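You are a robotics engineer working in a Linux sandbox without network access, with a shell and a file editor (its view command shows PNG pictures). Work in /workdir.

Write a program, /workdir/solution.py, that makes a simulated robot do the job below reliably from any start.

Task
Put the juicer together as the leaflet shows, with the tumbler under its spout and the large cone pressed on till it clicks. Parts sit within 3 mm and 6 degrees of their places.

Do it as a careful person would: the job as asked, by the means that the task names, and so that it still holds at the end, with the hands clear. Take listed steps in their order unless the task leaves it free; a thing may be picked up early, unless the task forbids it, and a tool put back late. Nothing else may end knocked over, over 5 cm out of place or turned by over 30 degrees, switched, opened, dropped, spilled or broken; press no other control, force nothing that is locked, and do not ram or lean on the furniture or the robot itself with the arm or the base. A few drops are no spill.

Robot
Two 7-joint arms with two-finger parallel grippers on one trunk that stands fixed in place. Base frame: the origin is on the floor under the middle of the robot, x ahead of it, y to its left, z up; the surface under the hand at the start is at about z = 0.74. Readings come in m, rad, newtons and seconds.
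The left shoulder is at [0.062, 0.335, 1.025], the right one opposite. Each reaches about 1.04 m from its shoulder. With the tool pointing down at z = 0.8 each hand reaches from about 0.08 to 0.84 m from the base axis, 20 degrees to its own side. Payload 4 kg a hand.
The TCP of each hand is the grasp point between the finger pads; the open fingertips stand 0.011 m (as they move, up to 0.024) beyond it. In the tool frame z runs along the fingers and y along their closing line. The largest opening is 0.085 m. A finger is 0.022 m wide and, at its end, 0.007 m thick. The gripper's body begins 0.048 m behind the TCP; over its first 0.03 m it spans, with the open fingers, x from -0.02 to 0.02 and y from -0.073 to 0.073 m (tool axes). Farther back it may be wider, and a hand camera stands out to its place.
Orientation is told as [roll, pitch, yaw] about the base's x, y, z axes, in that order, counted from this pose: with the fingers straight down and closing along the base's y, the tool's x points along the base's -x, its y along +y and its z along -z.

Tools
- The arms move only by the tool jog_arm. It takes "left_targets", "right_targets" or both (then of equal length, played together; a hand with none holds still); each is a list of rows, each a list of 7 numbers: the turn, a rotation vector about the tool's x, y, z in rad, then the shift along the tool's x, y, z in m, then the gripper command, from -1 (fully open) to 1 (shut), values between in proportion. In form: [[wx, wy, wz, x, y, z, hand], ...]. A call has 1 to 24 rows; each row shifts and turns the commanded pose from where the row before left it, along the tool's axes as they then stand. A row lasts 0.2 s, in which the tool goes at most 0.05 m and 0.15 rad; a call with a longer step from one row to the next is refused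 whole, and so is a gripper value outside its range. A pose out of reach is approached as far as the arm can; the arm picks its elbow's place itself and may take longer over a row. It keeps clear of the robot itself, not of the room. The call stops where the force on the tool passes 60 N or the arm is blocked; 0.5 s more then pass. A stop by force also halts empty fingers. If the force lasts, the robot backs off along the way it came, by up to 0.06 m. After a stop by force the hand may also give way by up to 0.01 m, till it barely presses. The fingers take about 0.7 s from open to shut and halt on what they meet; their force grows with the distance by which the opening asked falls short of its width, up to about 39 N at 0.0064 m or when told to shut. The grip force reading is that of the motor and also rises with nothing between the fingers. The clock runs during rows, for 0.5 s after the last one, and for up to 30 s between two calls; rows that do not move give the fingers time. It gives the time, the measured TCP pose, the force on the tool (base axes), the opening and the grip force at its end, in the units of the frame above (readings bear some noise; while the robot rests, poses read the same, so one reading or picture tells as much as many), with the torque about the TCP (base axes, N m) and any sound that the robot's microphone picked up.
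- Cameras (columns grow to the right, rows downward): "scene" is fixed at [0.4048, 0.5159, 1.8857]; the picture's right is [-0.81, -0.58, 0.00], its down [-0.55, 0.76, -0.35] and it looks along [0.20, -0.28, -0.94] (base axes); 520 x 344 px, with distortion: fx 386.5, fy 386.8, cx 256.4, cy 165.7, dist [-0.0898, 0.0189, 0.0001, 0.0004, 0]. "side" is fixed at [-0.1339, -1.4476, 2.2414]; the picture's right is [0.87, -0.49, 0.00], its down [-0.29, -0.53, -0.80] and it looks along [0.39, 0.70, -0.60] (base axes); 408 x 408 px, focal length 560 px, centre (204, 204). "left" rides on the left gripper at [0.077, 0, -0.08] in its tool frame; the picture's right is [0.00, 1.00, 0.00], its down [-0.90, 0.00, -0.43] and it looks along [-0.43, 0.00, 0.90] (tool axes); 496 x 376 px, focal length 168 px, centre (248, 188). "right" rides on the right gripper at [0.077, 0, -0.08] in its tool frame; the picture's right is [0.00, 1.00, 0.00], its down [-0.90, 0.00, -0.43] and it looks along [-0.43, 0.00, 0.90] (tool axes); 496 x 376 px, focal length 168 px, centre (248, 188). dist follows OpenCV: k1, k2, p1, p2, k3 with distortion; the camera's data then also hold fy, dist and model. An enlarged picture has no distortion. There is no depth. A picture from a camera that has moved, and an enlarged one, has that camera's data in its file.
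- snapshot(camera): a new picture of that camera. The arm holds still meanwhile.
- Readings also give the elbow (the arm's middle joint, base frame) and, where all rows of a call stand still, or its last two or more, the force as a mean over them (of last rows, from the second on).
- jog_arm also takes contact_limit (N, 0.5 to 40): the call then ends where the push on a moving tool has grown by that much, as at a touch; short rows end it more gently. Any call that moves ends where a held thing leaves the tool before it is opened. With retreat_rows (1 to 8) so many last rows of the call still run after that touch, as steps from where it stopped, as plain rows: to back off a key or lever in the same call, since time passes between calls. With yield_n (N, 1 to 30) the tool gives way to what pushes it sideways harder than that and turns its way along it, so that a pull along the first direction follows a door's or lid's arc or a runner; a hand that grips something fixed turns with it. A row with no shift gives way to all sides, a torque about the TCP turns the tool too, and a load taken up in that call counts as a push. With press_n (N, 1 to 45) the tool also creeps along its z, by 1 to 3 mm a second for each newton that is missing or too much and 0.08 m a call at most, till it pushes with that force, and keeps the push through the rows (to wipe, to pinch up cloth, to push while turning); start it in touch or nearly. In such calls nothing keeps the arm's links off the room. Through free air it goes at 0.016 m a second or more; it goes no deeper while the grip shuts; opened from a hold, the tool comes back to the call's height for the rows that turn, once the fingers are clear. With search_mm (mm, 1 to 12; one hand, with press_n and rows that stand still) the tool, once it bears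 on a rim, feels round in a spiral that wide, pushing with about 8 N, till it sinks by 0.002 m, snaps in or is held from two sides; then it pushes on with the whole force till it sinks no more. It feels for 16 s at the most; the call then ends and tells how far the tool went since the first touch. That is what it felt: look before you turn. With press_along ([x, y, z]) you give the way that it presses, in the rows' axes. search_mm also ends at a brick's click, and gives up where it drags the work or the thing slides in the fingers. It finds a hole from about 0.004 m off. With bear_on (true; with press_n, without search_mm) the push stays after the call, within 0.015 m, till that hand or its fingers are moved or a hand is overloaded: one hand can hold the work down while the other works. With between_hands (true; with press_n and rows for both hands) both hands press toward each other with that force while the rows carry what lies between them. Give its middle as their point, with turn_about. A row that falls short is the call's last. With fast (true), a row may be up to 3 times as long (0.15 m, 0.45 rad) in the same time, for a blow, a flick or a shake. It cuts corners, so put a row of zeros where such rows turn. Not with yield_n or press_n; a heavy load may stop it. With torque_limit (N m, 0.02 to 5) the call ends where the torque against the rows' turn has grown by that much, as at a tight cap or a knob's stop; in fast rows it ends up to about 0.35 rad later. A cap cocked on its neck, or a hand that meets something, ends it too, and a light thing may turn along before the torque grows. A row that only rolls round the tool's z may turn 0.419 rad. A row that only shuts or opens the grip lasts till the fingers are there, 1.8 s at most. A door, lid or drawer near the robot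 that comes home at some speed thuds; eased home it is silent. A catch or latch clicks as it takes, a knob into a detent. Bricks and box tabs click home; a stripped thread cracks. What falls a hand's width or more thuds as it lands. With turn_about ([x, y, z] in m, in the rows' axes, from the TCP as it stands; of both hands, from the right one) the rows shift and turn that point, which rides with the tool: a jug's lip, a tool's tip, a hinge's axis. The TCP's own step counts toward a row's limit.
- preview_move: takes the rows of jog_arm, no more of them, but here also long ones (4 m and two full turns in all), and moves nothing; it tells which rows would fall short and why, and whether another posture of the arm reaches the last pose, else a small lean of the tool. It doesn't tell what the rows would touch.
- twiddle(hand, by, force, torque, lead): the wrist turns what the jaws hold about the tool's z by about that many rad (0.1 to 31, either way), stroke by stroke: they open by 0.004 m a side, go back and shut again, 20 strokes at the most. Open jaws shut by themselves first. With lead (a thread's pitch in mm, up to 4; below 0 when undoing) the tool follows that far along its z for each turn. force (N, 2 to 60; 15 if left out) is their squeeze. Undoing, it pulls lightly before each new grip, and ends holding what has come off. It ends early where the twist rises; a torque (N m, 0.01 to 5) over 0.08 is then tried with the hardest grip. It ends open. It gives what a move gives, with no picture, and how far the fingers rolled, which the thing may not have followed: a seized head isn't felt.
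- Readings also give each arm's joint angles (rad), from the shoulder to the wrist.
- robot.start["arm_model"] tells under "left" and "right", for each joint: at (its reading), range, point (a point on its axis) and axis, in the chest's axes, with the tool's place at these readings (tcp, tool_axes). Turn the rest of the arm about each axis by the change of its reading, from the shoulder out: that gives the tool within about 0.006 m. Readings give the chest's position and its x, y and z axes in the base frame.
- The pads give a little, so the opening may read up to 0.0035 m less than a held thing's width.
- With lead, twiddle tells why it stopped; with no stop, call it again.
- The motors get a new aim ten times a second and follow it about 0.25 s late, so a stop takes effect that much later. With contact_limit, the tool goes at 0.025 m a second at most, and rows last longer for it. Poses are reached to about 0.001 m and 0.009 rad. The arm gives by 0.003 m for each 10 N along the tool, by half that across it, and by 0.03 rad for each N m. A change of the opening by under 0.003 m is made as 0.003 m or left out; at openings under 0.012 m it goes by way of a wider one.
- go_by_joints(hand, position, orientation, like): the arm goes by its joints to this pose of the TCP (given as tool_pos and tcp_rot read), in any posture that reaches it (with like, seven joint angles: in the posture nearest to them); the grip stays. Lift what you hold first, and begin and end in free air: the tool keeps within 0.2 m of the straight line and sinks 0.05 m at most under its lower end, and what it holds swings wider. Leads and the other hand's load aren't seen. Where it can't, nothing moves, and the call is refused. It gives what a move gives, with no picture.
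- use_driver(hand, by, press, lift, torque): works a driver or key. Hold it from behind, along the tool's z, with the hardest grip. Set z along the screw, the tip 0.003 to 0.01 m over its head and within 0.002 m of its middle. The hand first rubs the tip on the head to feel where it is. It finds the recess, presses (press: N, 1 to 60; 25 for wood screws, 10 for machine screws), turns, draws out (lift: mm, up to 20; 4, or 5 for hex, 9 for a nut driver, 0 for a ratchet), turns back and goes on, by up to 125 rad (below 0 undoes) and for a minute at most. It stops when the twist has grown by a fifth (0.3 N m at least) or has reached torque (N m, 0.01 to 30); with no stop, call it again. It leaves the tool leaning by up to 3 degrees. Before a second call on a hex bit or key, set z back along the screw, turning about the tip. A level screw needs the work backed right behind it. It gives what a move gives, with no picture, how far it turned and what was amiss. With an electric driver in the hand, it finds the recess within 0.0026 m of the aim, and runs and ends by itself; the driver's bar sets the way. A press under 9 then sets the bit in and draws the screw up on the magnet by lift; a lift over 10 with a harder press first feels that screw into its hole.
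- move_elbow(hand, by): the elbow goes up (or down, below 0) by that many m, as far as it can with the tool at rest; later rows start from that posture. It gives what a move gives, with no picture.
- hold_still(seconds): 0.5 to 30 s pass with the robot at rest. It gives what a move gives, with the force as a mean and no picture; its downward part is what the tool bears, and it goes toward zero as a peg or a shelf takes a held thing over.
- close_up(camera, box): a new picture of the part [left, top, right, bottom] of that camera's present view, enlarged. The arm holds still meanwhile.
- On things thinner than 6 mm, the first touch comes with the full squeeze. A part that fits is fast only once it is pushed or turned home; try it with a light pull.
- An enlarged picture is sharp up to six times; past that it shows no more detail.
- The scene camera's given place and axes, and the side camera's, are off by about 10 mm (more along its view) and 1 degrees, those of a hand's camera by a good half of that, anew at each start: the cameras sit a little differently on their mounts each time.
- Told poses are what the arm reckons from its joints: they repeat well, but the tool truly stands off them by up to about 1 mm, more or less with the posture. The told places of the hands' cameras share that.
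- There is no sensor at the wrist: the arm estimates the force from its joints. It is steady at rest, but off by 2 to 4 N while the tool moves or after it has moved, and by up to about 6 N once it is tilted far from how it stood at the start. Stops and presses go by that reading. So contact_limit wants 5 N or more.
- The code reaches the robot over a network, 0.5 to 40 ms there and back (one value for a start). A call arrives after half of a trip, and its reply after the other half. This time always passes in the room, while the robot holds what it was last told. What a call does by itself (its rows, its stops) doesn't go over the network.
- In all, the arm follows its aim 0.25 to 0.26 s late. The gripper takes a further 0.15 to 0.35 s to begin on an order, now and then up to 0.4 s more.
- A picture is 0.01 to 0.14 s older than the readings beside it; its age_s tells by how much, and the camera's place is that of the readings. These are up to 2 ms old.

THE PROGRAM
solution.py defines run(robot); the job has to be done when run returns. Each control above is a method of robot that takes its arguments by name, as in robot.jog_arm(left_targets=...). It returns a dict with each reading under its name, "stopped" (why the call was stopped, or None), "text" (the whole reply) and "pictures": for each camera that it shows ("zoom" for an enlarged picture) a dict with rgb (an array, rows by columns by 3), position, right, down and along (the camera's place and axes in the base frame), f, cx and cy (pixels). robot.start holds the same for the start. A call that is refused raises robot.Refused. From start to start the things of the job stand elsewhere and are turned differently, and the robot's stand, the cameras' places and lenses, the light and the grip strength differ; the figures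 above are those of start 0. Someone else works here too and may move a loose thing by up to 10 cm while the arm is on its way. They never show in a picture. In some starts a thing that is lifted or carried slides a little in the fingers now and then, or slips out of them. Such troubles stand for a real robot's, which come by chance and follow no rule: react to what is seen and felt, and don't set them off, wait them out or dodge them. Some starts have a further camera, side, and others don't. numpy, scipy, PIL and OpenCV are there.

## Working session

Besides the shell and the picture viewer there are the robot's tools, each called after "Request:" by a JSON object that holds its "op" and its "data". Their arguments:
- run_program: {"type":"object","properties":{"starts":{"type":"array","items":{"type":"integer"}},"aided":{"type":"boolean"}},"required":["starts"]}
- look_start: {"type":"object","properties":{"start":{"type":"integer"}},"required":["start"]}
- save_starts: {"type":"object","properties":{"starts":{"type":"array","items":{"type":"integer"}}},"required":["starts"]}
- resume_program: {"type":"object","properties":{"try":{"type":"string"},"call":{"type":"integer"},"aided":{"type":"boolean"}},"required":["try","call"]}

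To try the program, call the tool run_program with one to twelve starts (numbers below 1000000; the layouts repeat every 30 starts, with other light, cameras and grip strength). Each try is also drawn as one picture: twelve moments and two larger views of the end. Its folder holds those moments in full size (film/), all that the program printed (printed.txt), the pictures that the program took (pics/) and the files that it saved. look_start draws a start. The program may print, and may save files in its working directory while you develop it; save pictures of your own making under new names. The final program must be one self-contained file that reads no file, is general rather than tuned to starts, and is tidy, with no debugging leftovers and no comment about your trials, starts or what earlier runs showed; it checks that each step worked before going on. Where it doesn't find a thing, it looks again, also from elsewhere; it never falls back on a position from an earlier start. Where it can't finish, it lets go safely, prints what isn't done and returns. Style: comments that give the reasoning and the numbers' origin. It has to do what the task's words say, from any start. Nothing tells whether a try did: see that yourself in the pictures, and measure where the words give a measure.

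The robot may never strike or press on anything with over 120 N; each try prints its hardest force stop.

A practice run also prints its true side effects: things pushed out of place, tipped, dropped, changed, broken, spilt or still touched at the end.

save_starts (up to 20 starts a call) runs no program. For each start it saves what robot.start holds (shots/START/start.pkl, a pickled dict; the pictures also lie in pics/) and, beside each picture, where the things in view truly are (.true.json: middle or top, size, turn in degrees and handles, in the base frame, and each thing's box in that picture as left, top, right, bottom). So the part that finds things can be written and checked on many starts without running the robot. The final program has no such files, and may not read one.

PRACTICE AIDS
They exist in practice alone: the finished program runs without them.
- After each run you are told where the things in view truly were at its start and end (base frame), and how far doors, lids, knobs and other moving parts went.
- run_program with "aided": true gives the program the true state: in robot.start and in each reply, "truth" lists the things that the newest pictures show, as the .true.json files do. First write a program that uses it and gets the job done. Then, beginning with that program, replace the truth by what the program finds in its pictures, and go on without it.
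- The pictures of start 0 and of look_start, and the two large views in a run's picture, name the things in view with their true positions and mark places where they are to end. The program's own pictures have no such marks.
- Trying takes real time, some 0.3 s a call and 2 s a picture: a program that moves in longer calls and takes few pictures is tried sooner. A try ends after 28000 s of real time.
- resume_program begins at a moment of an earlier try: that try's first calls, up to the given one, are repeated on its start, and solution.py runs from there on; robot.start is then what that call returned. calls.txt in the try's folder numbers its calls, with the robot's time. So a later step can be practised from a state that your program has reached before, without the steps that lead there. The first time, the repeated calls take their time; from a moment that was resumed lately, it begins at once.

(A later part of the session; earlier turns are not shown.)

```bash
cd /workdir && cat src/s5_job.py src/s3_arm.py
```

```text
# ---------------------------------------------------------------- knowing where things are

SURE = 0.45         # support from which a fit is believed; a wrong place stays under 0.3
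CLEAR = 0.72        # support from which one picture is enough
BY_SIZE = ("base", "cover", "bowl", "strainer", "tumbler", "large cone", "small cone", "stand", "block")
FLOORS = {"base": 0.105, "bowl": 0.109, "strainer": 0.134}     # of the juicer's top, with that part on
STAND_FLOOR = 0.004
CLICK = 0.002       # by which the large cone sinks as it snaps on
AREA = (0.36, 0.60, 0)      # half the size of the worktop that is searched


class Workplace:
    """The parts as last seen, and the arms that look at them."""

    def __init__(self, robot):
        self.robot = robot
        self.arms = {side: Arm(robot, side) for side in SIDE}
        self.parts = make_parts()
        self.base, self.stand = self.parts["base"], self.parts["stand"]
        self.seen_by = None     # the arm whose camera measured the juicer last

    def group(self, part):
        """The parts that move as one with this one."""
        return [other for other in self.parts.values() if other is part or (other.placed and part is self.base)]

    def body(self, part):
        return [(SHAPES[other.name], inv(part.pose) @ other.pose) for other in self.group(part)]

    def others(self, part):
        return [other for other in self.parts.values() if not other.lost and other not in self.group(part)]

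    def shapes(self, part):
        return [(SHAPES[other.name], other.pose) for other in self.others(part)]

    def solids(self, without=None):
        return solids_of(part for part in self.parts.values() if part not in self.group(without))

    def update(self, part, pose):
        for other in self.group(part):
            if other is not part:
                other.pose = pose @ inv(part.pose) @ other.pose
        part.pose = pose

    def on_juicer(self, part):
        x, y, _ = apply(inv(self.base.pose), part.middle)
        return -0.08 < x < 0.15 and abs(y) < 0.08 and SHAPES[part.name].lowest(part.pose) > TABLE + 0.01

    def park(self, arm):
        """Out to the arm's own side, where it is in nobody's way."""
        if apart(arm.pose, arm.home) > 0.01:
            with suppress(Trouble):
                arm.travel(arm.home, self.solids(), 0.03)
            if apart(arm.pose, arm.home) > 0.01 or arm.joints[1] < 0.1 or abs(arm.joints[2]) > 0.9:
                arm.unwind()

    def go(self, arm, goal, margin=0.025):
        for other in self.arms.values():
            # The wrist flips over where a way passes through its straight position.
            if other is not arm or (not arm.load and excesses(arm.side, np.array(arm.sweep(goal)))[1:].max() > 0.5):
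                self.park(other)
        arm.travel(goal, self.solids(arm.load), margin)

    def survey_poses(self, arm, x=0.56):
        """A row of poses from the arm's side to the middle, high over the tallest thing, looking down."""
        side = SIDE[arm.side]
        return [frame((x, y * side + 0.03, 1.08), tool_axes(-side * np.pi / 2, 0.2)) for y in (0.45, 0.25, 0.05)]

    def calibrate(self, arm):
        """Find how the camera sits on its mount from where it sees the open fingers, against several backgrounds."""
        views = []
        for x in (0.56, 0.5):
            for pose in self.survey_poses(arm, x):
                self.go(arm, pose)
                views.append(View(arm.picture([110, 170, 386, 376]), np.eye(4), CAMERA))
            error, share = locate(views, [(FINGERS, np.eye(4))], np.eye(4), [0.02] * 3 + [0.03] * 3,
                                  pivot=frame((0, 0, -0.02)), size=0.03)
            if share > SURE:
                arm.mount = inv(error) @ CAMERA
                arm.grey = arm.look().table_colour()
                return
        raise Trouble(f"the {arm.side} camera does not show its fingers")

    def survey(self, arm, x=0.56):
        views = []
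        for pose in self.survey_poses(arm, x)[::-1]:
            self.go(arm, pose)
            views.append(arm.look())
        return views

    def take_stock(self):
        """A first, rough place for every part. The big ones come first, since they hide the small."""
        views = []
        for arm in self.arms.values():
            arm.unwind()
        for arm in self.arms.values():
            self.calibrate(arm)
            views += self.survey(arm)
        for part in map(self.parts.get, BY_SIZE):
            for pose in self.candidates(part, views, WORKTOP, AREA)[:1]:
                part.pose, part.lost = pose, False
        if not self.stand.lost:
            self.parts["shaft"].pose, self.parts["shaft"].lost = self.in_stand(), False

    def in_stand(self):
        """Where the shaft is kept. It is too thin to be picked out from afar."""
        return raised(self.stand.pose, STAND_FLOOR)

    def candidates(self, part, views, centre, spans, tilts=(), least=0.2):
        """Up to three likely poses of the part in a region, upright or at one of the tilts."""
        taken = solids_of(other for other in self.others(part) if other.name != "shaft") * [1, 1, 0, 1, 1]

        def allowed(pose):
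            return spans[2] or gaps(apply(pose, [UP * part.height / 2]), taken)[0].min(initial=1) > 0.3 * part.radius

        standing = rests(part, [0], 12)[:12 // part.fits if part.faces else 1]
        found = leaders([item for poses, step in ((standing, min(0.004, part.radius / 3.5)), (rests(part, tilts), 0.004))
                         for item in scan(views, part, poses, centre, spans, self.shapes(part), allowed, step)], part, 1)
        return [pose for score, pose in found[:3] if score > max(least, 0.75 * found[0][0])]

    def glance(self, arm):
        """Follow loose parts that someone has moved, so that the hands do not run into them."""
        view = arm.look()
        for part in map(self.parts.get, BY_SIZE):
            if not part.lost and part.pose[2, 3] < TABLE + 0.001 and self.group(part) == [part] and part is not arm.load:
                agreed, in_sight = agreement([view], self.body(part), part.pose, self.shapes(part), grid([0.004, 0.004, 0], 0.002))
                if in_sight.max() > 20 and agreed.max() < 0.25 * in_sight.max():
                    for pose in self.candidates(part, [view], part.pose[:3, 3], (0.12, 0.12, 0), least=SURE)[:1]:
                        part.pose = pose

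    def hidden(self, part, eye):
        """Share of the part's girth that other parts hide from the eye."""
        girth = apply(part.pose, ring(part.radius, 0.75 * part.height))
        return np.mean(np.any([shape.hides(apply(inv(pose), girth), apply(inv(pose), eye))
                               for shape, pose in self.shapes(part)], axis=0))

    def tour(self, target, distance, arms, part=None):
        """Take a camera to places that show the target, and the part there, yielding its arm: from above first."""
        used = []
        for slant in (0, 0.25, 0.5, 0.75):
            for heading in np.radians([0, 50, -50, 100, -100, 150, -150] if slant else [0]):
                direction = rot(UP * heading) @ [np.sin(slant), 0, -np.cos(slant)]
                if (any(direction @ other > np.cos(0.45) for other in used)
                        or (part and self.hidden(part, target - distance * direction) > 0.4)):
                    continue
                poses = viewpoints(target, direction, distance) + viewpoints(target, direction, distance + 0.03)
                for arm in arms:
                    pose = easiest(arm, poses, self.solids(), 0.03)
                    if pose is not None and strain(arm.side, pose) < 0.4:
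                        used.append(direction)
                        arms = sorted(arms, key=lambda other: other is not arm)
                        try:
                            self.go(arm, pose)
                            yield arm
                        except Trouble:
                            self.park(arm)
                        break

    def fit(self, views, part, stages, pivot=None):
        """Fit the part with ever more freedom. A change of height and tilt is taken only if it is clearly better."""
        best, best_share = part.pose, -1
        for spans in stages:
            start = best if best_share > SURE else part.pose
            pose, share = locate(views, self.body(part), start, spans, self.shapes(part),
                                 frame(apply(start, UP * part.height / 2)) if pivot is None else pivot, max(part.radius, 0.04))
            if share > best_share + 0.08 * (spans[2] > 0):
                best, best_share = pose, share
            if best_share > 0.85:
                break
        return best, best_share

    def measure(self, arm, part, reach):
        """Correct the part's place by an enlarged picture from where the arm is. False if it does not show there."""
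        pose, share = self.fit([arm.look_at(part, reach)], part, [[reach, reach, 0, 0, 0, 0]])
        if share > SURE:
            self.update(part, pose)
        return share > SURE

    def sight_juicer(self, arm):
        """Correct the juicer's place if enough of it shows past the hand and its load. False if it is gone."""
        view = arm.look(apply(self.base.pose, [0.03, 0, 0.1]), 0.11)
        if agreement([view], self.body(self.base), self.base.pose, self.shapes(self.base))[1, 0] < 60:
            return True
        pose, share = self.fit([view], self.base, [[0.004, 0.004, 0, 0, 0, 0.01], [0.012, 0.012, 0, 0, 0, 0.1]])
        if share > SURE:
            self.update(self.base, pose)
        return share > 0.3

    def seen_through(self, views, part, pose):
        """Support for those edges of the juicer that the part would hide. One rim is much like another."""
        body, shifts = self.body(self.base), grid([0.0015, 0.0015, 0], 0.0005)
        sums = np.zeros(2)
        for view in views:
            bare, covered = (agreement([view], body, self.base.pose, others, shifts) for others in ([], [(SHAPES[part.name], pose)]))
            sums += (bare - covered)[:, bare[0].argmax()]
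        return sums[0] / (sums[1] + 8 * len(views))

    def confirm(self, part, arms):
        """Look closely at the part's supposed place. If in doubt, look from more sides and allow any height and tilt."""
        shape, views, share = SHAPES[part.name], [], 0.0
        level = tilt_of(part.pose) < 0.01
        turn = 0.15 if part is self.base or not level else np.pi / part.repeats if part.repeats else 0.0
        # With the turn known the shifts are swept more finely, which tells the block's grooves apart.
        stages = [[0.012, 0.012, 0, 0, 0, turn], [0.008, 0.008, 0, 0, 0, 0]]
        for arm in self.tour(part.middle, 0.13 + part.height / 2 + part.extent / 2, arms, part):
            if not views and self.on_juicer(part):
                self.seen_by = arm if self.sight_juicer(arm) else None
            views.append(arm.look(part.middle, part.extent + 0.012))
            if len(views) == 2 and part is not self.base:
                stages.append([0.008, 0.008, 0.01, 0.15, 0.15, min(turn, 0.1)])
            found, share = self.fit(views, part, stages)
            if part.name == "bowl":
                share = min(share, 0.15 + support(views, [(Shape(**SPOUT), np.eye(4))], found, [(shape, found)])[0])
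            clear = share > CLEAR - 0.1 * (part is self.base)
            if (clear and level) or (len(views) == 2 and (clear or share < 0.25)) or len(views) == 3:
                break
        part.lost = share <= SURE or (self.on_juicer(part) and self.seen_through(views, part, found) > SURE)
        if not part.lost:
            in_stand = part.name == "shaft" and apart(found, self.in_stand()) < 0.006
            self.update(part, settled(part, found, TABLE + STAND_FLOOR * in_stand))
            self.seen_by = arm if part is self.base else self.seen_by
        return not part.lost

    def look_round(self, centre, radius, arms):
        """Views of all that is within the radius of a point, from three sides."""
        return [arm.look(centre, radius) for arm in islice(self.tour(centre, 0.15 + radius, arms), 3)]

    def searches(self, part, arms):
        """Poses to try for a missing part: near where it was, on the juicer, propped on something, anywhere."""
        propped = range(15, 121, 15) if part.topples else (10, 20, 30, 45, 60, 75)
        if part.pose is not None:
            centre, was_up = np.array([*part.middle[:2], TABLE]), part.middle[2] > TABLE + FLOORS["base"]
            for _ in range(2):      # it may be moved again between the search and the closer look
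                views = self.look_round(centre, 0.2, arms)
                if part is self.base and views:
                    yield self.fit(views, part, [[0.11, 0.11, 0, 0, 0, 0.4]])[0]
                yield from self.candidates(part, views, centre, (0.2, 0.2, 0), part.topples)
            if was_up:
                top = self.base.pose[:3, 3] + UP * (0.024 + max(z for name, z in FLOORS.items() if self.parts[name].placed))
                yield from self.candidates(part, self.look_round(top, 0.11, arms), top, (0.056, 0.056, 0.024), propped)
            if part is not self.base:
                yield from self.candidates(part, views, centre + UP * 0.008, (0.12, 0.12, 0.008), propped)
        for x in (0.56, 0.46):
            views = [view for arm in self.arms.values() for view in self.survey(arm, x)]
            yield from self.candidates(part, views, WORKTOP, AREA, part.topples)

    def examine(self, part, arm=None):
        """Make sure of the part's pose, with that arm's camera if it can. If the part is gone, search for it."""
        if part.name == "shaft" and (part.pose is None or np.isclose(part.pose[2, 3], TABLE + STAND_FLOOR)):
            self.examine(self.stand)
            part.pose, part.lost = self.in_stand(), False
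        place = frame(WORKTOP) if part.pose is None else part.pose
        arms = sorted(self.arms.values(), key=lambda other: (other is not arm, apart(other.pose, place)))
        if not part.lost and self.confirm(part, arms):
            return
        last_seen = part.pose
        for pose in self.searches(part, arms):
            self.update(part, pose)
            if self.confirm(part, arms):
                return
        self.update(part, last_seen)
        raise DeadEnd(f"the {part.name} is not to be found")

    def find_sag(self, arm):
        """An arm may misjudge its height by millimetres. The base stands on the table, and so shows by how much."""
        self.examine(self.base, arm)
        if self.seen_by is arm:
            pose, share = locate([arm.look_at(self.base, 0.012)], self.body(self.base), self.base.pose,
                                 [0.003, 0.003, 0.005, 0, 0, 0.02], self.shapes(self.base))
            if share > CLEAR:
                arm.sag = pose[2, 3] - TABLE
                arm.pose, arm.aim, self.base.pose = (raised(each, -arm.sag) for each in (arm.pose, arm.aim, pose))
< truncated lines 274-280 >
...hs as much as the juicer's."""
        if not part.seat[0]:
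            self.update(self.base, shifted(self.base.pose, (part.pose - self.base.pose)[:3, 3] * [0.5, 0.5, 0]))
        part.pose, part.placed = raised(self.seated(part), -CLICK * (part.name == "large cone")), True

    def find_axis(self, arm):
        """Measure the juicer with the arm that is to work on it: the two arms' reckonings differ by a millimetre or two."""
        self.examine(self.base, arm)
        cone = self.parts["large cone"]     # it has no play, unlike the big rims
        if cone.placed and self.measure(self.seen_by, cone, 0.003):
            self.join(cone)


def landed(part, pose):
    """Where the part comes to rest if it is let go in that pose."""
    return pose if tilt_of(pose) > TOPPLED else upright(*pose[:2, 3], SHAPES[part.name].lowest(pose), yaw_of(pose))


def settled(part, pose, floor):
    """A fitted pose, made exact where the part plainly stands or lies on a floor at that height."""
    middle, tilt, axes = apply(pose, UP * part.height / 2), tilt_of(pose), pose[:3, :3]
    resting = SHAPES[part.name].lowest(pose) < floor + 0.004
    if resting and tilt < 0.06:
        axes = rot(UP * yaw_of(pose))
    elif TOPPLED < tilt < np.pi - TOPPLED:
        axes = rot(UP * np.arctan2(pose[0, 2], -pose[1, 2])) @ rot([tilt, 0, 0])
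    pose = frame(middle, axes) @ frame(-UP * part.height / 2)
    return raised(pose, floor - SHAPES[part.name].lowest(pose)) if resting else pose

# ---------------------------------------------------------------- the arms

MAX_OPENING = 0.085
UPPER_ARM, FOREARM, HAND = 0.4208, 0.3144, 0.3095   # from robot.start["arm_model"], to the TCP
REACH = 0.705               # shoulder to wrist, with the elbow still bent by a third of a radian each side
SIDE = {"left": 1, "right": -1}
CAMERA = frame((0.077, 0, -0.08), rot([0, -0.4444, 0]) @ rot(UP * np.pi / 2))   # on either hand, by the data sheet
FOCAL, MIDDLE = 168.5, np.array([248, 188])


def fingertip(opening):
    """How far the tips stand beyond the TCP. The fingers swing on links 0.0572 m long."""
    return 0.011 + np.sqrt(0.0572 ** 2 - (opening / 2 - 0.0052) ** 2) - 0.0433


def hand_outline(opening):
    """Points on the fingers, body, camera and wrist in the tool frame, from the data sheet and pictures."""
    half, tip = opening / 2, fingertip(opening)
    sections = [(tip, 0.011, half + 0.007), (tip - 0.036, 0.011, half + 0.015), (tip - 0.046, 0.016, half + 0.030),
                (-0.048, 0.020, half + 0.031), (-0.074, 0.020, max(half + 0.031, 0.06)),
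                (-0.080, 0.038, 0.060), (-0.150, 0.047, 0.047), (-0.360, 0.050, 0.050)]
    points = []
    for a, b in zip(sections, sections[1:]):
        for z, x, y in np.linspace(a, b, int((a[0] - b[0]) / (0.007 if a[0] > -0.07 else 0.025)) + 1, endpoint=False):
            points += [(i * x, j * y, z) for i in (-1, 0, 1) for j in (-1, 1)]
            points += [(i * x, j * (half if z > -0.048 else y / 3), z) for i in (-1, 1) for j in (-1, 1)]
    points += [(x, y, z) for x in (0.06, 0.095) for y in (-0.03, 0, 0.03) for z in (-0.068, -0.11)]
    points += [(0.085, y, z) for y in (-0.05, 0, 0.05) for z in (-0.15, -0.2)]
    return np.array(points)


def shoulder(side):
    return np.array([0.06, 0.335 * SIDE[side], 1.025])


Posture = namedtuple("Posture", "span wrist_x twist bend roll")


def posture(side, poses):
    """For tool poses, with the elbow up: the wrist's distance from the shoulder and its x; its twist, bend and roll."""
    wrist = poses[..., :3, 3] - HAND * poses[..., :3, 2]
    line = wrist - shoulder(side)
    span = np.linalg.norm(line, axis=-1, keepdims=True)
    along = line / span
    over = UP - along * along[..., 2:]
    over /= np.linalg.norm(over, axis=-1, keepdims=True)
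    length = np.clip(span, 0.2, 0.72)
    cosine = (UPPER_ARM ** 2 + length ** 2 - FOREARM ** 2) / (2 * UPPER_ARM * length)
    forearm = (along * length - UPPER_ARM * (cosine * along + np.sqrt(1 - cosine ** 2) * over)) / FOREARM
    across = np.cross(over, along)
    twist = np.arctan2(*((poses[..., :3, 2] * axis).sum(-1) for axis in (across, np.cross(across, forearm))))
    x, y, z = np.moveaxis(np.einsum("...i,...ij->...j", forearm, poses[..., :3, :3]), -1, 0)
    return Posture(span[..., 0], wrist[..., 0], twist, np.arccos(np.clip(z, -1, 1)), np.arctan2(y, x))


def excesses(side, poses):
    """For each limit of the arm, its reach first: zero where it is at ease, one at the limit.

    The wrist bends by 2.04 rad and rolls by 3.05 rad at most; the arm places its elbow itself, hence the margins.
    With the wrist nearly straight or twisted to the side, the arm is apt to swing its elbow down to the table.
    """
    span, wrist_x, twist, bend, roll = posture(side, poses)
    return np.maximum(0, [(span - 0.65) / (REACH - 0.65), (0.38 - span) / 0.08, (0.3 - wrist_x) / 0.1,
                          (np.abs(twist) - 0.6) / 0.6, (bend - 1.7) / 0.25, (0.6 - bend) / 0.3, (np.abs(roll) - 2.2) / 0.5])


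def strain(side, poses):
    excess = excesses(side, poses)
    return np.where(excess.max(0) > 1, np.inf, (excess ** 2).sum(0))


def within_reach(side, pose):
    """The pose, drawn level toward the shoulder as far as its height demands."""
    line = pose[:3, 3] - HAND * pose[:3, 2] - shoulder(side)
    level = np.hypot(*line[:2])
    excess = level - np.sqrt(max(REACH ** 2 - line[2] ** 2, 0.04))
    return pose if excess <= 0 else shifted(pose, [*(-excess * line[:2] / level), 0])


class Arm:
    def __init__(self, robot, side):
        self.robot, self.side = robot, side
        self.opening = MAX_OPENING      # as ordered
        self.load = None                # the part in the fingers
        self.hold = None                # its pose in the tool frame
        self.mount = CAMERA             # the camera's pose in the tool frame
        self.grey = 0.0                 # the table's colour as this camera sees it
        self.sag = 0.0                  # how much lower the tool is than the arm reckons
        self.heard_snap = False
        # At home the hand is turned so that its last joint is mid-range.
        self.home = frame((0.48, 0.5 * SIDE[side], 1.08), tool_axes(np.pi + 0.37 * SIDE[side], 0))
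        self.read(robot.start)
        self.aim = self.pose            # rows count from the commanded pose

    def read(self, reply):
        roll, pitch, yaw = reply[self.side + "_tcp_rot"]
        self.pose = frame(reply[self.side + "_tool_pos"] - UP * self.sag,
                          rot(UP * yaw) @ rot([0, pitch, 0]) @ rot([roll, 0, 0]) @ DOWNWARD)
        self.gap = reply[self.side + "_finger_gap"]
        self.force = np.array(reply[self.side + "_wrist_force"])
        self.joints = reply[self.side + "_joint angles"]
        self.heard_snap |= "snap" in str(reply.get("heard"))
        self.reply = reply

    def picture(self, box):
        return self.robot.close_up(camera=self.side, box=[int(edge) for edge in box])["pictures"]["zoom"]

    def look(self, point=None, radius=None):
        """A view of the ball round the point, or of all that the camera sees."""
        centre = half = MIDDLE
        if point is not None:
            local = apply(inv(self.pose @ self.mount), point)
            half = MIDDLE * np.clip(FOCAL * radius / local[2] / MIDDLE[1], 1 / 6, 1)
            centre = np.clip(MIDDLE + FOCAL * local[:2] / local[2], half, 2 * MIDDLE - half)
        return View(self.picture([*(centre - half), *(centre + half)]), self.pose, self.mount, self.gap, self.grey)

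    def look_at(self, part, margin):
        """A view of the part from close by. A fallen cone's ribs may lie any way, so it is enlarged less."""
        vague = part.name.endswith("cone") and tilt_of(part.pose) > TOPPLED
        return self.look(part.middle, (part.extent + margin) * (3 if vague else 1))

    def follow(self, poses, pressing=False, **options):
        """One row to each pose. Returns why the motion was stopped, or None. Unless `pressing`, a lag counts as a stop."""
        for first in range(0, len(poses), 24):
            rows, before = [], self.pose
            for pose in poses[first:first + 24]:
                step = inv(self.aim) @ pose
                rows.append([*rotvec(step[:3, :3]).tolist(), *step[:3, 3].tolist(), float(1 - 2 * self.opening / MAX_OPENING)])
                self.aim = pose
            self.read(self.robot.jog_arm(**{self.side + "_targets": rows}, **options))
            just_now = "left the tool" in str(self.reply["stopped"])
            if self.load and (just_now or self.gap < 0.5 * self.load.width):
                self.load.pose, self.load.lost = (self.pose if just_now else before) @ self.hold, True
                self.aim, self.load = self.pose, None
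                raise Trouble("it slipped out of the fingers")
            short = not pressing and (apart(self.aim, self.pose) > 0.012 or angle_between(self.aim, self.pose) > 0.08)
            if short and not (options or self.reply["stopped"]) and np.linalg.norm(self.force) > 12:
                self.line(self.pose)        # the commanded pose lies beyond an obstacle, and the arm would keep pressing
                return "it met something"
            if self.reply["stopped"] or short or "press_n" in options:
                self.aim = self.pose
                return self.reply["stopped"] or ("it fell short" if short else None)
        return None

    def line(self, goal, step=0.02, **options):
        count = int(max(apart(self.aim, goal) / step, angle_between(self.aim, goal) / 0.1)) + 1
        down = frame(axes=DOWNWARD)
        return self.follow([pose @ down for pose in blend(self.aim @ down, goal @ down, count)], **options)

    def settle(self, goal, tolerance=0.0005):
        """Take out the lasting offset of the tool from its commanded pose. Each stop scatters too, hence the mean."""
        for count in (1, 2, 3):
            if apart(self.pose, goal) < tolerance and angle_between(self.pose, goal) < 10 * tolerance:
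                break
            self.aim = toward(goal, self.pose, 1 / count)
            self.line(goal)
        self.aim = goal

    def unwind(self):
        """Up, and home by the joints, into a posture with the elbow up and every joint mid-range."""
        rise = self.home[2, 3] - self.pose[2, 3]
        if rise > 0.07 and self.line(within_reach(self.side, raised(self.pose, rise))):
            raise Trouble(f"the {self.side} arm does not come up")
        with suppress(self.robot.Refused):
            self.read(self.robot.go_by_joints(hand=self.side, position=self.home[:3, 3].tolist(),
                                              orientation=[0, 0, float(yaw_of(self.home[:3, :3] @ DOWNWARD))],
                                              like=[-0.37, 0.4, 0, 1.3, 0, 1.45, 0]))
            self.aim = self.pose

    def grip(self, opening):
        self.opening = opening
        self.follow([self.aim])

    def outline(self):
        points = hand_outline(max(self.opening, self.gap))
        return points if self.load is None else np.concatenate([points, apply(self.hold, self.load.hull())])

    def sweep(self, goal):
        """Poses on the straight way to the goal, turning the way round that the last joint allows."""
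        pivot = frame(axes=DOWNWARD)
        if self.load and tilt_of(self.aim @ self.hold) < TOPPLED:
            pivot = self.hold       # so that an upright load stays upright
        a, b = self.aim @ pivot, goal @ pivot
        short = wrap(yaw_of(b) - yaw_of(a))
        best = None
        for turn in (short, short - np.copysign(2 * np.pi, short)):
            count = int(max(apart(a, b) / 0.015, abs(turn) / 0.07, (tilt_of(a) + tilt_of(b)) / 0.07)) + 1
            poses = [self.aim] + [pose @ inv(pivot) for pose in blend(a, b, count, turn)]
            roll = np.unwrap(posture(self.side, np.array(poses)).roll)
            actual = -SIDE[self.side] * self.joints[6]
            end = abs(roll[-1] - roll[0] + actual + wrap(roll[0] - actual))
            if best is None or end < best[0]:
                best = end, poses
        return best[1]

    def over(self, poses, solids, margin):
        """The poses at heights that clear the solids. A load stays as low as it can, to have little to fall if it slips."""
        outline, places = self.outline(), np.array([pose[:3, 3] for pose in poses])
        distance = np.linalg.norm(places[:, None, :2] - places[None, :, :2], axis=2)
        heights = places[:, 2] if self.load is None else np.full(len(poses), min(places[[0, -1], 2]))
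        path = poses
        for _ in range(3):
            needed = np.array([pose[2, 3] + rise_to_clear(apply(pose, outline), solids, margin) for pose in path])
            needed[[0, -1]] = np.maximum(needed[[0, -1]], places[[0, -1], 2])
            heights = np.maximum(heights, (needed[None, :] - 2 * distance).max(1))     # climb two in one at most
            path = [within_reach(self.side, raised(pose, z - pose[2, 3])) for pose, z in zip(poses, heights)]

    def route(self, goal, solids, margin):
        """The way to the goal. It bows out over the worktop where that eases the wrist or keeps a load lower."""
        straight = self.sweep(goal)
        shares, least, best = np.sin(np.linspace(0, np.pi, len(straight))), np.inf, None
        for bow in (np.zeros(3), *ring(0.05, 0, 8), *ring(0.11, 0, 8), *ring(0.18, 0, 12)):
            astray = bow.any() and (np.abs(straight[len(straight) // 2][:2, 3] + bow[:2] - WORKTOP[:2]) > INNER).any()
            if np.linalg.norm(bow) < least and not astray:
                path = self.over([shifted(pose, share * bow) for pose, share in zip(straight, shares)], solids, margin)
                climb = path[:, 2, 3].mean() - path[:, 2, 3].min() if self.load else 0.0
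                cost = np.linalg.norm(bow) + 8 * climb + excesses(self.side, path)[1:].max() ** 4
                if cost < least:
                    least, best = cost, list(path)
        return best

    def travel(self, goal, solids, margin=0.02):
        path = self.route(goal, solids, margin)
        stopped = self.follow(spaced([self.aim] + path + [goal], 0.04 if self.load is None else 0.02))
        if not stopped:
            self.settle(goal, 0.003)
        if stopped or apart(self.pose, goal) > 0.006:
            raise Trouble(f"the {self.side} arm did not arrive: {stopped or 'out of reach'}")


def spaced(poses, step):
    """The path resampled into rows of at most `step` m and 0.12 rad, starting and ending gently."""
    marks = np.cumsum([0] + [max(apart(a, b) / step, angle_between(a, b) / 0.12, 1e-6) for a, b in zip(poses, poses[1:])])
    pace = np.ones(int(marks[-1]) + 2)
    pace[[0, -1]] = 0.5
    rows = []
    for mark in np.cumsum(pace) / pace.sum() * marks[-1]:
        i = min(np.searchsorted(marks, mark), len(poses) - 1)
        rows.append(toward(poses[i - 1], poses[i], (mark - marks[i - 1]) / (marks[i] - marks[i - 1])))
    return rows
```

```bash
cd /workdir && cat src/s2_view.py src/s4_plan.py
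```

```text
# ---------------------------------------------------------------- fitting shapes to pictures

class View:
    """A hand-camera picture, the place it was taken from, and how much of it the hand leaves free."""

    def __init__(self, picture, tool, mount, gap=None, grey=0.0):
        self.camera, self.grey = tool @ mount, grey
        self.focal, self.centre = picture["f"], np.array([picture["cx"], picture["cy"]]) - 0.5
        # The square root evens out the grain between dark and bright areas.
        self.image = cv2.GaussianBlur(16 * np.sqrt(picture["rgb"].astype(np.float32) + 4), (0, 0), 0.8)
        self.free = np.zeros(self.image.shape[:2], np.float32)
        self.free[2:-2, 2:-2] = 1
        for corners in hand_blocks(gap) if gap is not None else ():
            cv2.fillConvexPoly(self.free, cv2.convexHull(self.project(apply(tool, corners)).round().astype(np.int32)), 0)
        # Edge directions as doubled angles, so that dark-on-light and light-on-dark count alike.
        dx, dy = cv2.Sobel(self.image, cv2.CV_32F, 1, 0) / 8, cv2.Sobel(self.image, cv2.CV_32F, 0, 1) / 8
        power = (dx * dx + dy * dy).mean(2)
        self.grain = 0.7 + 2 * np.sqrt(np.median(power))
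        scale = self.free / (power + self.grain ** 2)
        self.field = np.dstack([(dx * dx - dy * dy).mean(2) * scale, (2 * dx * dy).mean(2) * scale, self.free])
        self.blurred = {0: self.field}

    @cached_property
    def colours(self):
        """Brightness and tints against the table's grey, as in COLOURS, with the free share as a fourth channel."""
        logs = 2 * np.log(self.image) @ np.array([[1 / 3, 1, 0], [1 / 3, -1, 1], [1 / 3, 0, -1]], np.float32)
        return np.dstack([logs - self.grey, self.free])

    def table_colour(self):
        table = sample(self.colours, self.project(WORKTOP + grid([0.2, 0.4, 0], 0.01))[None])[0]
        return np.median(table[table[:, 3] > 0.99, :3], axis=0)

    def project(self, points):
        local = (points - self.camera[:3, 3]) @ self.camera[:3, :3]
        return self.centre + self.focal * local[..., :2] / np.maximum(local[..., 2:], 0.002)

    def pixel(self, point):
        """Size of a pixel at the point, in m."""
        return max((point - self.camera[:3, 3]) @ self.camera[:3, 2], 0.02) / self.focal

    def edges(self, body, pose, others=(), most=300):
        """Evenly spread points on the edges of the body that show here, and their normals in the picture.

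        A body is a list of (shape, its pose in the body's frame); `others` are (shape, pose) that may hide it.
        """
        placed = [(shape, pose @ offset) for shape, offset in body]
        found = []
        for shape, where in placed:
            # Marks are too fine to show from afar, and on a fallen part their turn is not known.
            marks = self.pixel(where[:3, 3]) < 0.0012 and tilt_of(where) < TOPPLED
            points, steps, lifted = shape.edges(apply(inv(where), self.camera[:3, 3]), marks)
            found.append([apply(where, points), apply(where, points + steps), apply(where, lifted)])
        points, ends, lifted = np.concatenate(found, axis=1)
        along = self.project(ends) - self.project(points)
        length = np.minimum(np.linalg.norm(along, axis=1), 30)
        chosen = np.flatnonzero(np.diff(np.cumsum(length) // max(2.5, length.sum() / most), prepend=0))
        for shape, where in placed + list(others):
            if len(shape.profile):
                chosen = chosen[~shape.hides(apply(inv(where), lifted[chosen]), apply(inv(where), self.camera[:3, 3]))]
        return points[chosen], along[chosen, ::-1] * [1, -1] / np.linalg.norm(along[chosen], axis=1, keepdims=True)

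    def agreement(self, points, normals, shifts, blur=0):
        """For each shift of the edges: their summed agreement with the picture's, and how many are in sight."""
        if blur not in self.blurred:
            self.blurred[blur] = cv2.GaussianBlur(self.field, (0, 0), blur)
        cosine, sine, free = sample(self.blurred[blur], self.project(points + shifts[:, None])).transpose(2, 0, 1)
        # Edges in a rare direction count more; else any straight line would pass for the shaft, ends or no ends.
        weights = (normals @ np.linalg.inv(normals.T @ normals + (0.1 * len(normals) + 1) * np.eye(2)) * normals).sum(1)
        weights *= len(normals) / max(weights.sum(), 1e-9)
        x, y = normals.T
        return np.array([cosine * (x * x - y * y) + sine * (2 * x * y), free]) @ weights

    def match(self, points, normals, reach):
        """The picture's edge within `reach` pixels across each point, and how far to trust it."""
        pixels, steps = self.project(points), np.arange(-reach - 1, reach + 1.1, 0.5)
        across = pixels[:, None] + steps[:, None] * normals[:, None]
        along = normals[:, None, ::-1] * [1, -1]
        profile = sum(sample(self.image, across + k * along, cv2.INTER_CUBIC) for k in (-1.5, 0, 1.5)) / 3
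        slope = np.sqrt(((profile[:, 2:] - profile[:, :-2]) ** 2).mean(2))
        before, middle, after = slope[:, :-2], slope[:, 1:-1], slope[:, 2:]
        trust = ((middle >= before) & (middle > after)) * middle ** 2 / (middle ** 2 + self.grain ** 2)
        trust *= sample(self.free, across[:, 2:-2]) > 0.99
        offset = steps[2:-2] + 0.25 * (before - after) / np.minimum(before - 2 * middle + after, -1e-6)
        best = np.arange(len(points)), (trust * middle ** 0.3 * np.exp(-(steps[2:-2] / reach) ** 2)).argmax(1)
        return pixels + np.clip(offset[best], -reach, reach)[:, None] * normals, trust[best]


def sample(image, pixels, method=cv2.INTER_LINEAR):
    if not pixels.size:
        return np.zeros(pixels.shape[:-1] + image.shape[2:])
    return cv2.remap(image, np.clip(pixels, -9, 9999).astype(np.float32), None, method)


def hand_blocks(gap):
    """Corners of convex blocks that cover the fingers, links and palm, in the tool frame."""
    half, tip = gap / 2, fingertip(gap)
    sections = [(tip + 0.0005, 0.012, half - 0.0005, half + 0.008), (tip - 0.025, 0.012, half - 0.0005, half + 0.0095),
                (tip - 0.027, 0.015, half - 0.0005, half + 0.016), (tip - 0.038, 0.020, half - 0.002, half + 0.020),
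                (tip - 0.052, 0.020, 0.7 * half - 0.004, half + 0.033), (-0.075, 0.021, 0.0, max(half + 0.03, 0.06))]
    blocks = [[(i * x, side * y, z) for z, x, *ys in pair for y in ys for i in (-1, 1)]
              for pair in zip(sections, sections[1:]) for side in (-1, 1)]
    return np.array(blocks + [[(i * x, j * y, z) for z, x, y in ((-0.047, 0.012, 0.018), (-0.075, 0.04, 0.04))
                               for i in (-1, 1) for j in (-1, 1)]])


def grid(spans, steps):
    """All combinations of even steps from -span to span, as rows."""
    counts = np.round(np.divide(spans, steps)).astype(int)
    axes = [np.arange(-count, count + 1) * span / max(count, 1) for span, count in zip(spans, counts)]
    return np.stack(np.meshgrid(*axes), -1).reshape(-1, len(spans))


def agreement(views, body, pose, others, shifts=np.zeros((1, 3)), step=0.0):
    """As View.agreement, over several views, with the pictures blurred to suit the step between the shifts."""
    return sum(view.agreement(*view.edges(body, pose, others, 150 if step else 300), shifts,
                              round(0.5 * step / view.pixel(pose[:3, 3]))) for view in views)


def support(*arguments):
    """Share of the body's edges that the pictures bear out. A body out of sight has none."""
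    agreed, in_sight = agreement(*arguments)
    return agreed / (in_sight + 8)


def displaced(pose, pivot, change):
    return pivot @ frame(change[:3], rot(change[3:])) @ inv(pivot) @ pose


def refine(views, body, pose, pivot, spans, change, others, reach):
    """Least squares on the edges' distances, with the spans as a soft limit on the change."""
    free = np.flatnonzero(spans)
    change = np.array(change, float)
    for share in (1, 0.6, 0.3, 0, 0):
        current, sights = displaced(pose, pivot, change), []
        for view in views:
            points, normals = view.edges(body, current, others)
            pixels = max(2, round(share * reach / view.pixel(current[:3, 3])))
            sights.append((view, apply(inv(current), points), normals, pixels, *view.match(points, normals, pixels)))

        def misses(trial):
            where = displaced(pose, pivot, trial)
            return np.concatenate([((view.project(apply(where, points)) - found) * normals).sum(1)
                                   for view, points, normals, _, found, _ in sights])

        trust = np.concatenate([sight[5] for sight in sights])
        scale = np.concatenate([np.full(len(sight[5]), 0.4 * sight[3]) for sight in sights])
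        for _ in range(3):
            miss = misses(change)
            slopes = np.column_stack([(misses(change + 1e-5 * np.eye(6)[i]) - miss) / 1e-5 * spans[i] for i in free])
            # Neighbouring points err alike, so each counts as little.
            weighted = slopes.T * (0.3 * trust / (1 + (miss / scale) ** 2))
            change[free] -= spans[free] * np.linalg.solve(weighted @ slopes + np.eye(len(free)),
                                                          weighted @ miss + change[free] / spans[free])
    return displaced(pose, pivot, change)


def locate(views, body, pose, spans, others=(), pivot=None, size=0.05):
    """The body's best pose near the given one, and its support.

    `spans` says how far to look: three shifts and three turns, in the axes of `pivot` (the pose itself if None).
    A coarse sweep comes first; `size` is the lever at which a turn counts as a shift.
    """
    pivot, spans = pose if pivot is None else pivot, np.array(spans, float)
    step = 1.5 * min(view.pixel(pose[:3, 3]) for view in views)
    while True:
        shifts, turns = grid(spans[:3], step), grid(spans[3:], step / size)
        if len(turns) <= 130 and len(shifts) <= 8000 and len(shifts) * len(turns) <= 30000:
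            break
        step *= 1.2
    scores = np.array([agreement(views, body, displaced(pose, pivot, [0, 0, 0, *turn]), others,
                                 shifts @ pivot[:3, :3].T, step)[0] for turn in turns])
    results = []
    for _ in range(6):
        i, j = np.unravel_index(scores.argmax(), scores.shape)
        results.append(refine(views, body, pose, pivot, spans, [*shifts[j], *turns[i]], others, 1.5 * step))
        near = np.linalg.norm(turns - turns[i], axis=1)[:, None] * size + np.linalg.norm(shifts - shifts[j], axis=1)
        scores[near < 2.5 * step] = 0
        if scores.max() <= 0:
            break
    # The views disagree among themselves by a millimetre or so, so each is judged where it fits best.
    slack = grid([0.001 * (len(views) > 1)] * 3, 0.0005)
    agreed, in_sight = np.transpose([sum(max(agreement([view], body, fitted, others, slack).T, key=lambda sums: sums[0])
                                         for view in views) for fitted in results])
    best = (agreed - 0.25 * in_sight).argmax()
    return results[best], agreed[best] / (in_sight[best] + 8)


def likeness(views, name, pose, shifts=np.zeros((1, 3))):
    """From 0 to 1: how well the colours suit the part, for each shift of the pose."""
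    radius, height, colour = COLOURS[name]
    middle, spread = np.transpose(colour)
    spread *= 1 + 0.3 * (tilt_of(pose) > TOPPLED)       # a fallen part catches the light in other ways
    points = apply(pose, ring(radius, height, 6)) + shifts[:, None]
    seen = np.concatenate([sample(view.colours, view.project(points)) for view in views], axis=1)
    fit = np.exp(-(((seen[..., :3] - middle) / spread) ** 4).sum(-1))
    return (fit * seen[..., 3]).sum(1) / (seen[..., 3].sum(1) + 0.5)


def rests(part, tilts, count=24):
    """Poses of the part on a floor at the origin, tilted by each of the angles (degrees) to every side."""
    poses = []
    for tilt in tilts:
        pose = frame(axes=rot([np.radians(tilt), 0, 0])) @ frame(-UP * part.height / 2)
        poses += [spin(2 * np.pi * k / count) @ raised(pose, -SHAPES[part.name].lowest(pose)) for k in range(count)]
    return poses


def scan(views, part, poses, centre, spans, others, allowed, step):
    """The part's likeliest allowed poses within `spans` of the centre, as (score from 0 to 1, pose), the best first.

    `poses` are those it may have at the origin. The area is swept in tiles, within which the part's outline
    hardly changes. Colour rules out most places before the edges are compared.
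    """
    body, found = [(SHAPES[part.name], np.eye(4))], []
    counts = np.maximum(1, np.ceil(np.divide(spans, 0.041))).astype(int)
    shifts = grid(spans / counts, [step, step, 2 * step])
    for tile in np.ndindex(*counts) if views else ():
        middle = centre + (2 * np.array(tile) + 1 - counts) * spans / counts
        near = sorted(views, key=lambda view: np.linalg.norm(view.camera[:3, 3] - middle))[:4]
        for pose in (shifted(pose, middle) for pose in poses):
            scores = likeness(near, part.name, pose, shifts)
            likely = shifts[scores > 0.25]
            if len(likely):
                scores = np.sqrt(scores[scores > 0.25]) * support(near, body, pose, others, likely, step)
                found.append((scores.max(), shifted(pose, likely[scores.argmax()]), near))
    results = []
    for _, pose, near in leaders([item for item in found if allowed(item[1])], part, 4)[:10]:
        freedom = [0.006, 0.006, 0.006, 0.15, 0.15, 0.15] if spans[2] else [0.006, 0.006, 0, 0, 0, 0.3 * (len(poses) > 1)]
        pose, share = locate(near, body, pose, freedom, others, frame(apply(pose, UP * part.height / 2)), part.extent)
        if part.length > part.radius:       # a nose or a spout may point any way
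            pose, share = locate(near, body, pose, [0.006, 0.006, 0, 0, 0, np.pi], others, size=0.08)
        results.append((share * np.sqrt(likeness(near, part.name, pose)[0]), pose))
    return leaders(results, part, 1)


def leaders(items, part, count):
    """Items (score, pose, ...) by falling score, with no more than `count` of them at one place."""
    items = sorted(items, key=lambda item: -item[0])[:200]
    places = np.array([apply(item[1], UP * part.height / 2) for item in items])
    return [item for i, item in enumerate(items) if (np.linalg.norm(places[:i] - places[i], axis=1) < 0.02).sum() < count]


# ---------------------------------------------------------------- choosing hand, grip and lean

SLACK = 0.007       # by which the fingers open to let go
HOVER = 0.015       # of a part over what it goes on to, before it is lowered
MAX_LEAN = 1.15     # any flatter, and the wrist would be on the table
PAD = 0.009         # from the fingertip back to the point of the pad that bears on a part


def grasp_frame(part, yaw, lean, side):
    """The tool in the part's frame."""
    axes = tool_axes(yaw, lean)
    height = part.tips + 0.011 * abs(np.sin(lean)) + PAD * np.cos(lean)
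    return frame(UP * max(height, part.tips + PAD) - axes @ [0, side * part.offset, fingertip(part.width) - PAD], axes)


def grasps_for(part, pose):
    """All grips on the part as it lies. The hand may lean against its axis by as much more as it is tilted."""
    tilt, count = tilt_of(pose), part.faces or 24
    yaws = np.arange(count) * 2 * np.pi / count
    if TOPPLED < tilt < np.pi - TOPPLED:    # its x axis is level then, and the fingers have to close nearly along it
        yaws = np.radians([side + turn for side in (-90, 90) for turn in ((0,) if part.faces else range(-40, 41, 10))])
    leans = [lean for lean in np.radians(np.arange(-180, 181, 5)) if abs(lean) < MAX_LEAN + tilt]
    tools = pose @ np.array([grasp_frame(part, yaw, lean, side) for yaw in yaws for lean in leans
                             for side in ((-1, 1) if part.offset else (0,))])
    # The fingertips, whose corners are bevelled by 5 mm, must stay above what the part rests on, and still cover it.
    corners = [(i * (0.006 + bevel), j * (part.opening / 2 + 0.007), fingertip(part.width) - bevel, 1)
               for bevel in (0, 0.005) for i in (-1, 1) for j in (-1, 1)]
    rises = np.maximum(0, SHAPES[part.name].lowest(pose) - (tools[:, 2] @ np.transpose(corners)).min(1))
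    return np.array([inv(pose) @ raised(tool, rise) for tool, rise in zip(tools, rises) if rise < PAD + 0.002])


def backed(pose, distance):
    return pose @ frame((0, 0, -distance))


def standoff(part):
    """How far the hand stands back from its grip to be clear of the part."""
    return part.height - part.tips + 0.035


@dataclass
class Plan:
    cost: float
    side: str
    part: Part
    grasp: np.ndarray       # the tool in the part's frame
    goal: np.ndarray        # the part where it is set down
    seat: np.ndarray = None     # the same in the base's frame, if it is on the juicer
    shove: bool = False         # the shut fingers push it there


def room(part, grasp, pose, solids, opening):
    """Least clearance of the hand, at its grip on the part and on its way there along the fingers."""
    own = solids_of([Part("", part.solids[1:], pose=np.eye(4))])
    outline = hand_outline(opening)
    points = np.concatenate([apply(backed(grasp, back), outline) for back in np.linspace(0, standoff(part), 5)])
    body = apply(pose @ grasp, outline[outline[:, 2] < -0.04])
    return min(clearance(apply(pose, points), solids), clearance(points, own) + 0.008, body[:, 2].min() - TABLE - 0.01)


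def tightness(space):
    """Price of a clearance. Two millimetres are needed for the errors of sight and reach."""
    return 2 * max(0, 1 - space / 0.014) ** 2 if space > 0.002 else np.inf


def awkwardness(side, poses):
    """Strain of the arm, plus a price for leaning, which is higher with the camera underneath."""
    lean = np.arccos(np.clip(-poses[..., 2, 2], -1, 1))
    return strain(side, poses) + np.where(lean < MAX_LEAN, 2 * lean ** 2, np.inf) + 0.15 * np.maximum(0, -poses[..., 2, 0])


def plan_move(part, start, goals, solids, entry=0.0, loose_turn=0.0, failed=()):
    """The easiest way to take the part from `start` to one of the `goals` in one grip, or None.

    With the fingers upright the arms reach neither the top of the juicer nor the far parts, so the hand may
    lean. `loose_turn` keeps room for a turn at the goal that is only known once the part is in the hand.
    Grips close to the tool poses in `failed` cost extra.
    """
    grasps, goals, sides = grasps_for(part, start), np.array(goals), list(SIDE)
    taken, set_down = start @ grasps, goals[:, None] @ grasps
    costs = []
    for side in sides:
        cost = awkwardness(side, taken) + strain(side, raised(taken, 0.03)) + awkwardness(side, set_down)
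        for turn in {-loose_turn, loose_turn}:
            cost += strain(side, raised((goals @ spin(turn))[:, None] @ grasps, entry + HOVER)) / (1 + (turn != 0))
        for tool in failed:
            cost += 0.5 * (np.linalg.norm(taken - tool, axis=(1, 2)) < 0.7)
        costs.append(cost + 0.1 * np.abs(posture(side, taken).roll - posture(side, set_down).roll))
    costs = np.array(costs)
    least, best, at_start = np.inf, None, {}
    for index in np.argsort(costs, axis=None):
        i, j, k = np.unravel_index(index, costs.shape)
        if costs[i, j, k] >= least:
            break
        if k not in at_start:
            at_start[k] = tightness(room(part, grasps[k], start, solids, part.opening))
        if np.isfinite(at_start[k]):
            cost = costs[i, j, k] + at_start[k] + tightness(room(part, grasps[k], goals[j], solids, part.width + SLACK))
            if cost < least:
                least, best = cost, Plan(cost, sides[i], part, grasps[k], goals[j])
    return best


def overshot(shift):
    """A hand that pushes or drags has to go a centimetre farther than the part."""
    return shift * (1 + 0.01 / np.linalg.norm(shift))


def plan_shove(part, shift, solids, failed, riders=()):
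    """The easiest way to push the part by that shift, or None. Shut fingers need little room and may lean any way."""
    way, heading = shift / np.linalg.norm(shift), np.arctan2(shift[1], shift[0])
    centre, outline, own = apply(part.pose, UP * part.height / 2), hand_outline(0), solids_of([part])
    behind = centre + (((apply(part.pose, part.hull()) - centre) @ way).min() - 0.02) * way
    plans = []
    for lean, quarter in product((np.zeros(3), *ring(0.3, 0, 8), *ring(0.6, 0, 12)), range(4)):
        tool = backed(frame(behind, rot(lean) @ tool_axes(heading + quarter * np.pi / 2, 0)), fingertip(0))
        swept = np.concatenate([apply(tool, outline) + share * overshot(shift) for share in np.linspace(0, 1, 5)])
        rise = rise_to_clear(swept, solids[solids[:, 4] < TABLE + 0.015], 0.003)      # over the table or the base's foot
        if rise > 0.005:
            continue
        tool = raised(tool, rise)
        path = np.array([raised(tool, 0.04), tool, shifted(tool, overshot(shift))])
        upper = apply(tool, outline[outline[:, 2] < -0.02])     # only the fingertips may touch
        space = min(clearance(swept + UP * rise, solids), clearance(upper + 0.01 * way, own),
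                    clearance(upper + 0.025 * way, solids_of(riders)))
        cost = lean @ lean + tightness(space) + 0.5 * sum(np.linalg.norm(tool - other) < 0.7 for other in failed)
        plans += [Plan(cost + strain(side, path).max(), side, part, inv(part.pose) @ tool,
                       shifted(part.pose, overshot(shift)), shove=True) for side in SIDE]
    return min((plan for plan in plans if np.isfinite(plan.cost)), key=lambda plan: plan.cost, default=None)


def seats(part, base):
    """All poses in which the part sits on the juicer."""
    count = part.fits or 24
    return [base.pose @ upright(part.seat[0], 0, part.seat[1], 2 * np.pi * i / count) for i in range(count)]


def easiest(arm, poses, solids, margin=0.015):
    """Of the given tool poses, the clear one that strains the arm least; None if there is none."""
    poses, outline = np.array(poses), arm.outline()
    costs = strain(arm.side, poses) + 0.05 * np.abs(posture(arm.side, poses).roll) + 0.002 * np.arange(len(poses))
    for i in np.argsort(costs):
        if np.isfinite(costs[i]) and rise_to_clear(apply(poses[i], outline), solids, margin) <= 0:
            return poses[i]
    return None


def viewpoints(target, direction, distance):
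    """Tool poses whose camera looks at the target along the direction, rolled every way about it."""
    direction = np.asarray(direction, float) / np.linalg.norm(direction)
    axes = rot(np.cross(-UP, direction) / max(np.hypot(*direction[:2]), 1e-9) * np.arccos(-direction[2])) @ DOWNWARD
    return [frame(target - distance * direction, axes) @ spin(roll) @ inv(CAMERA) for roll in np.arange(24) * np.pi / 12]
```

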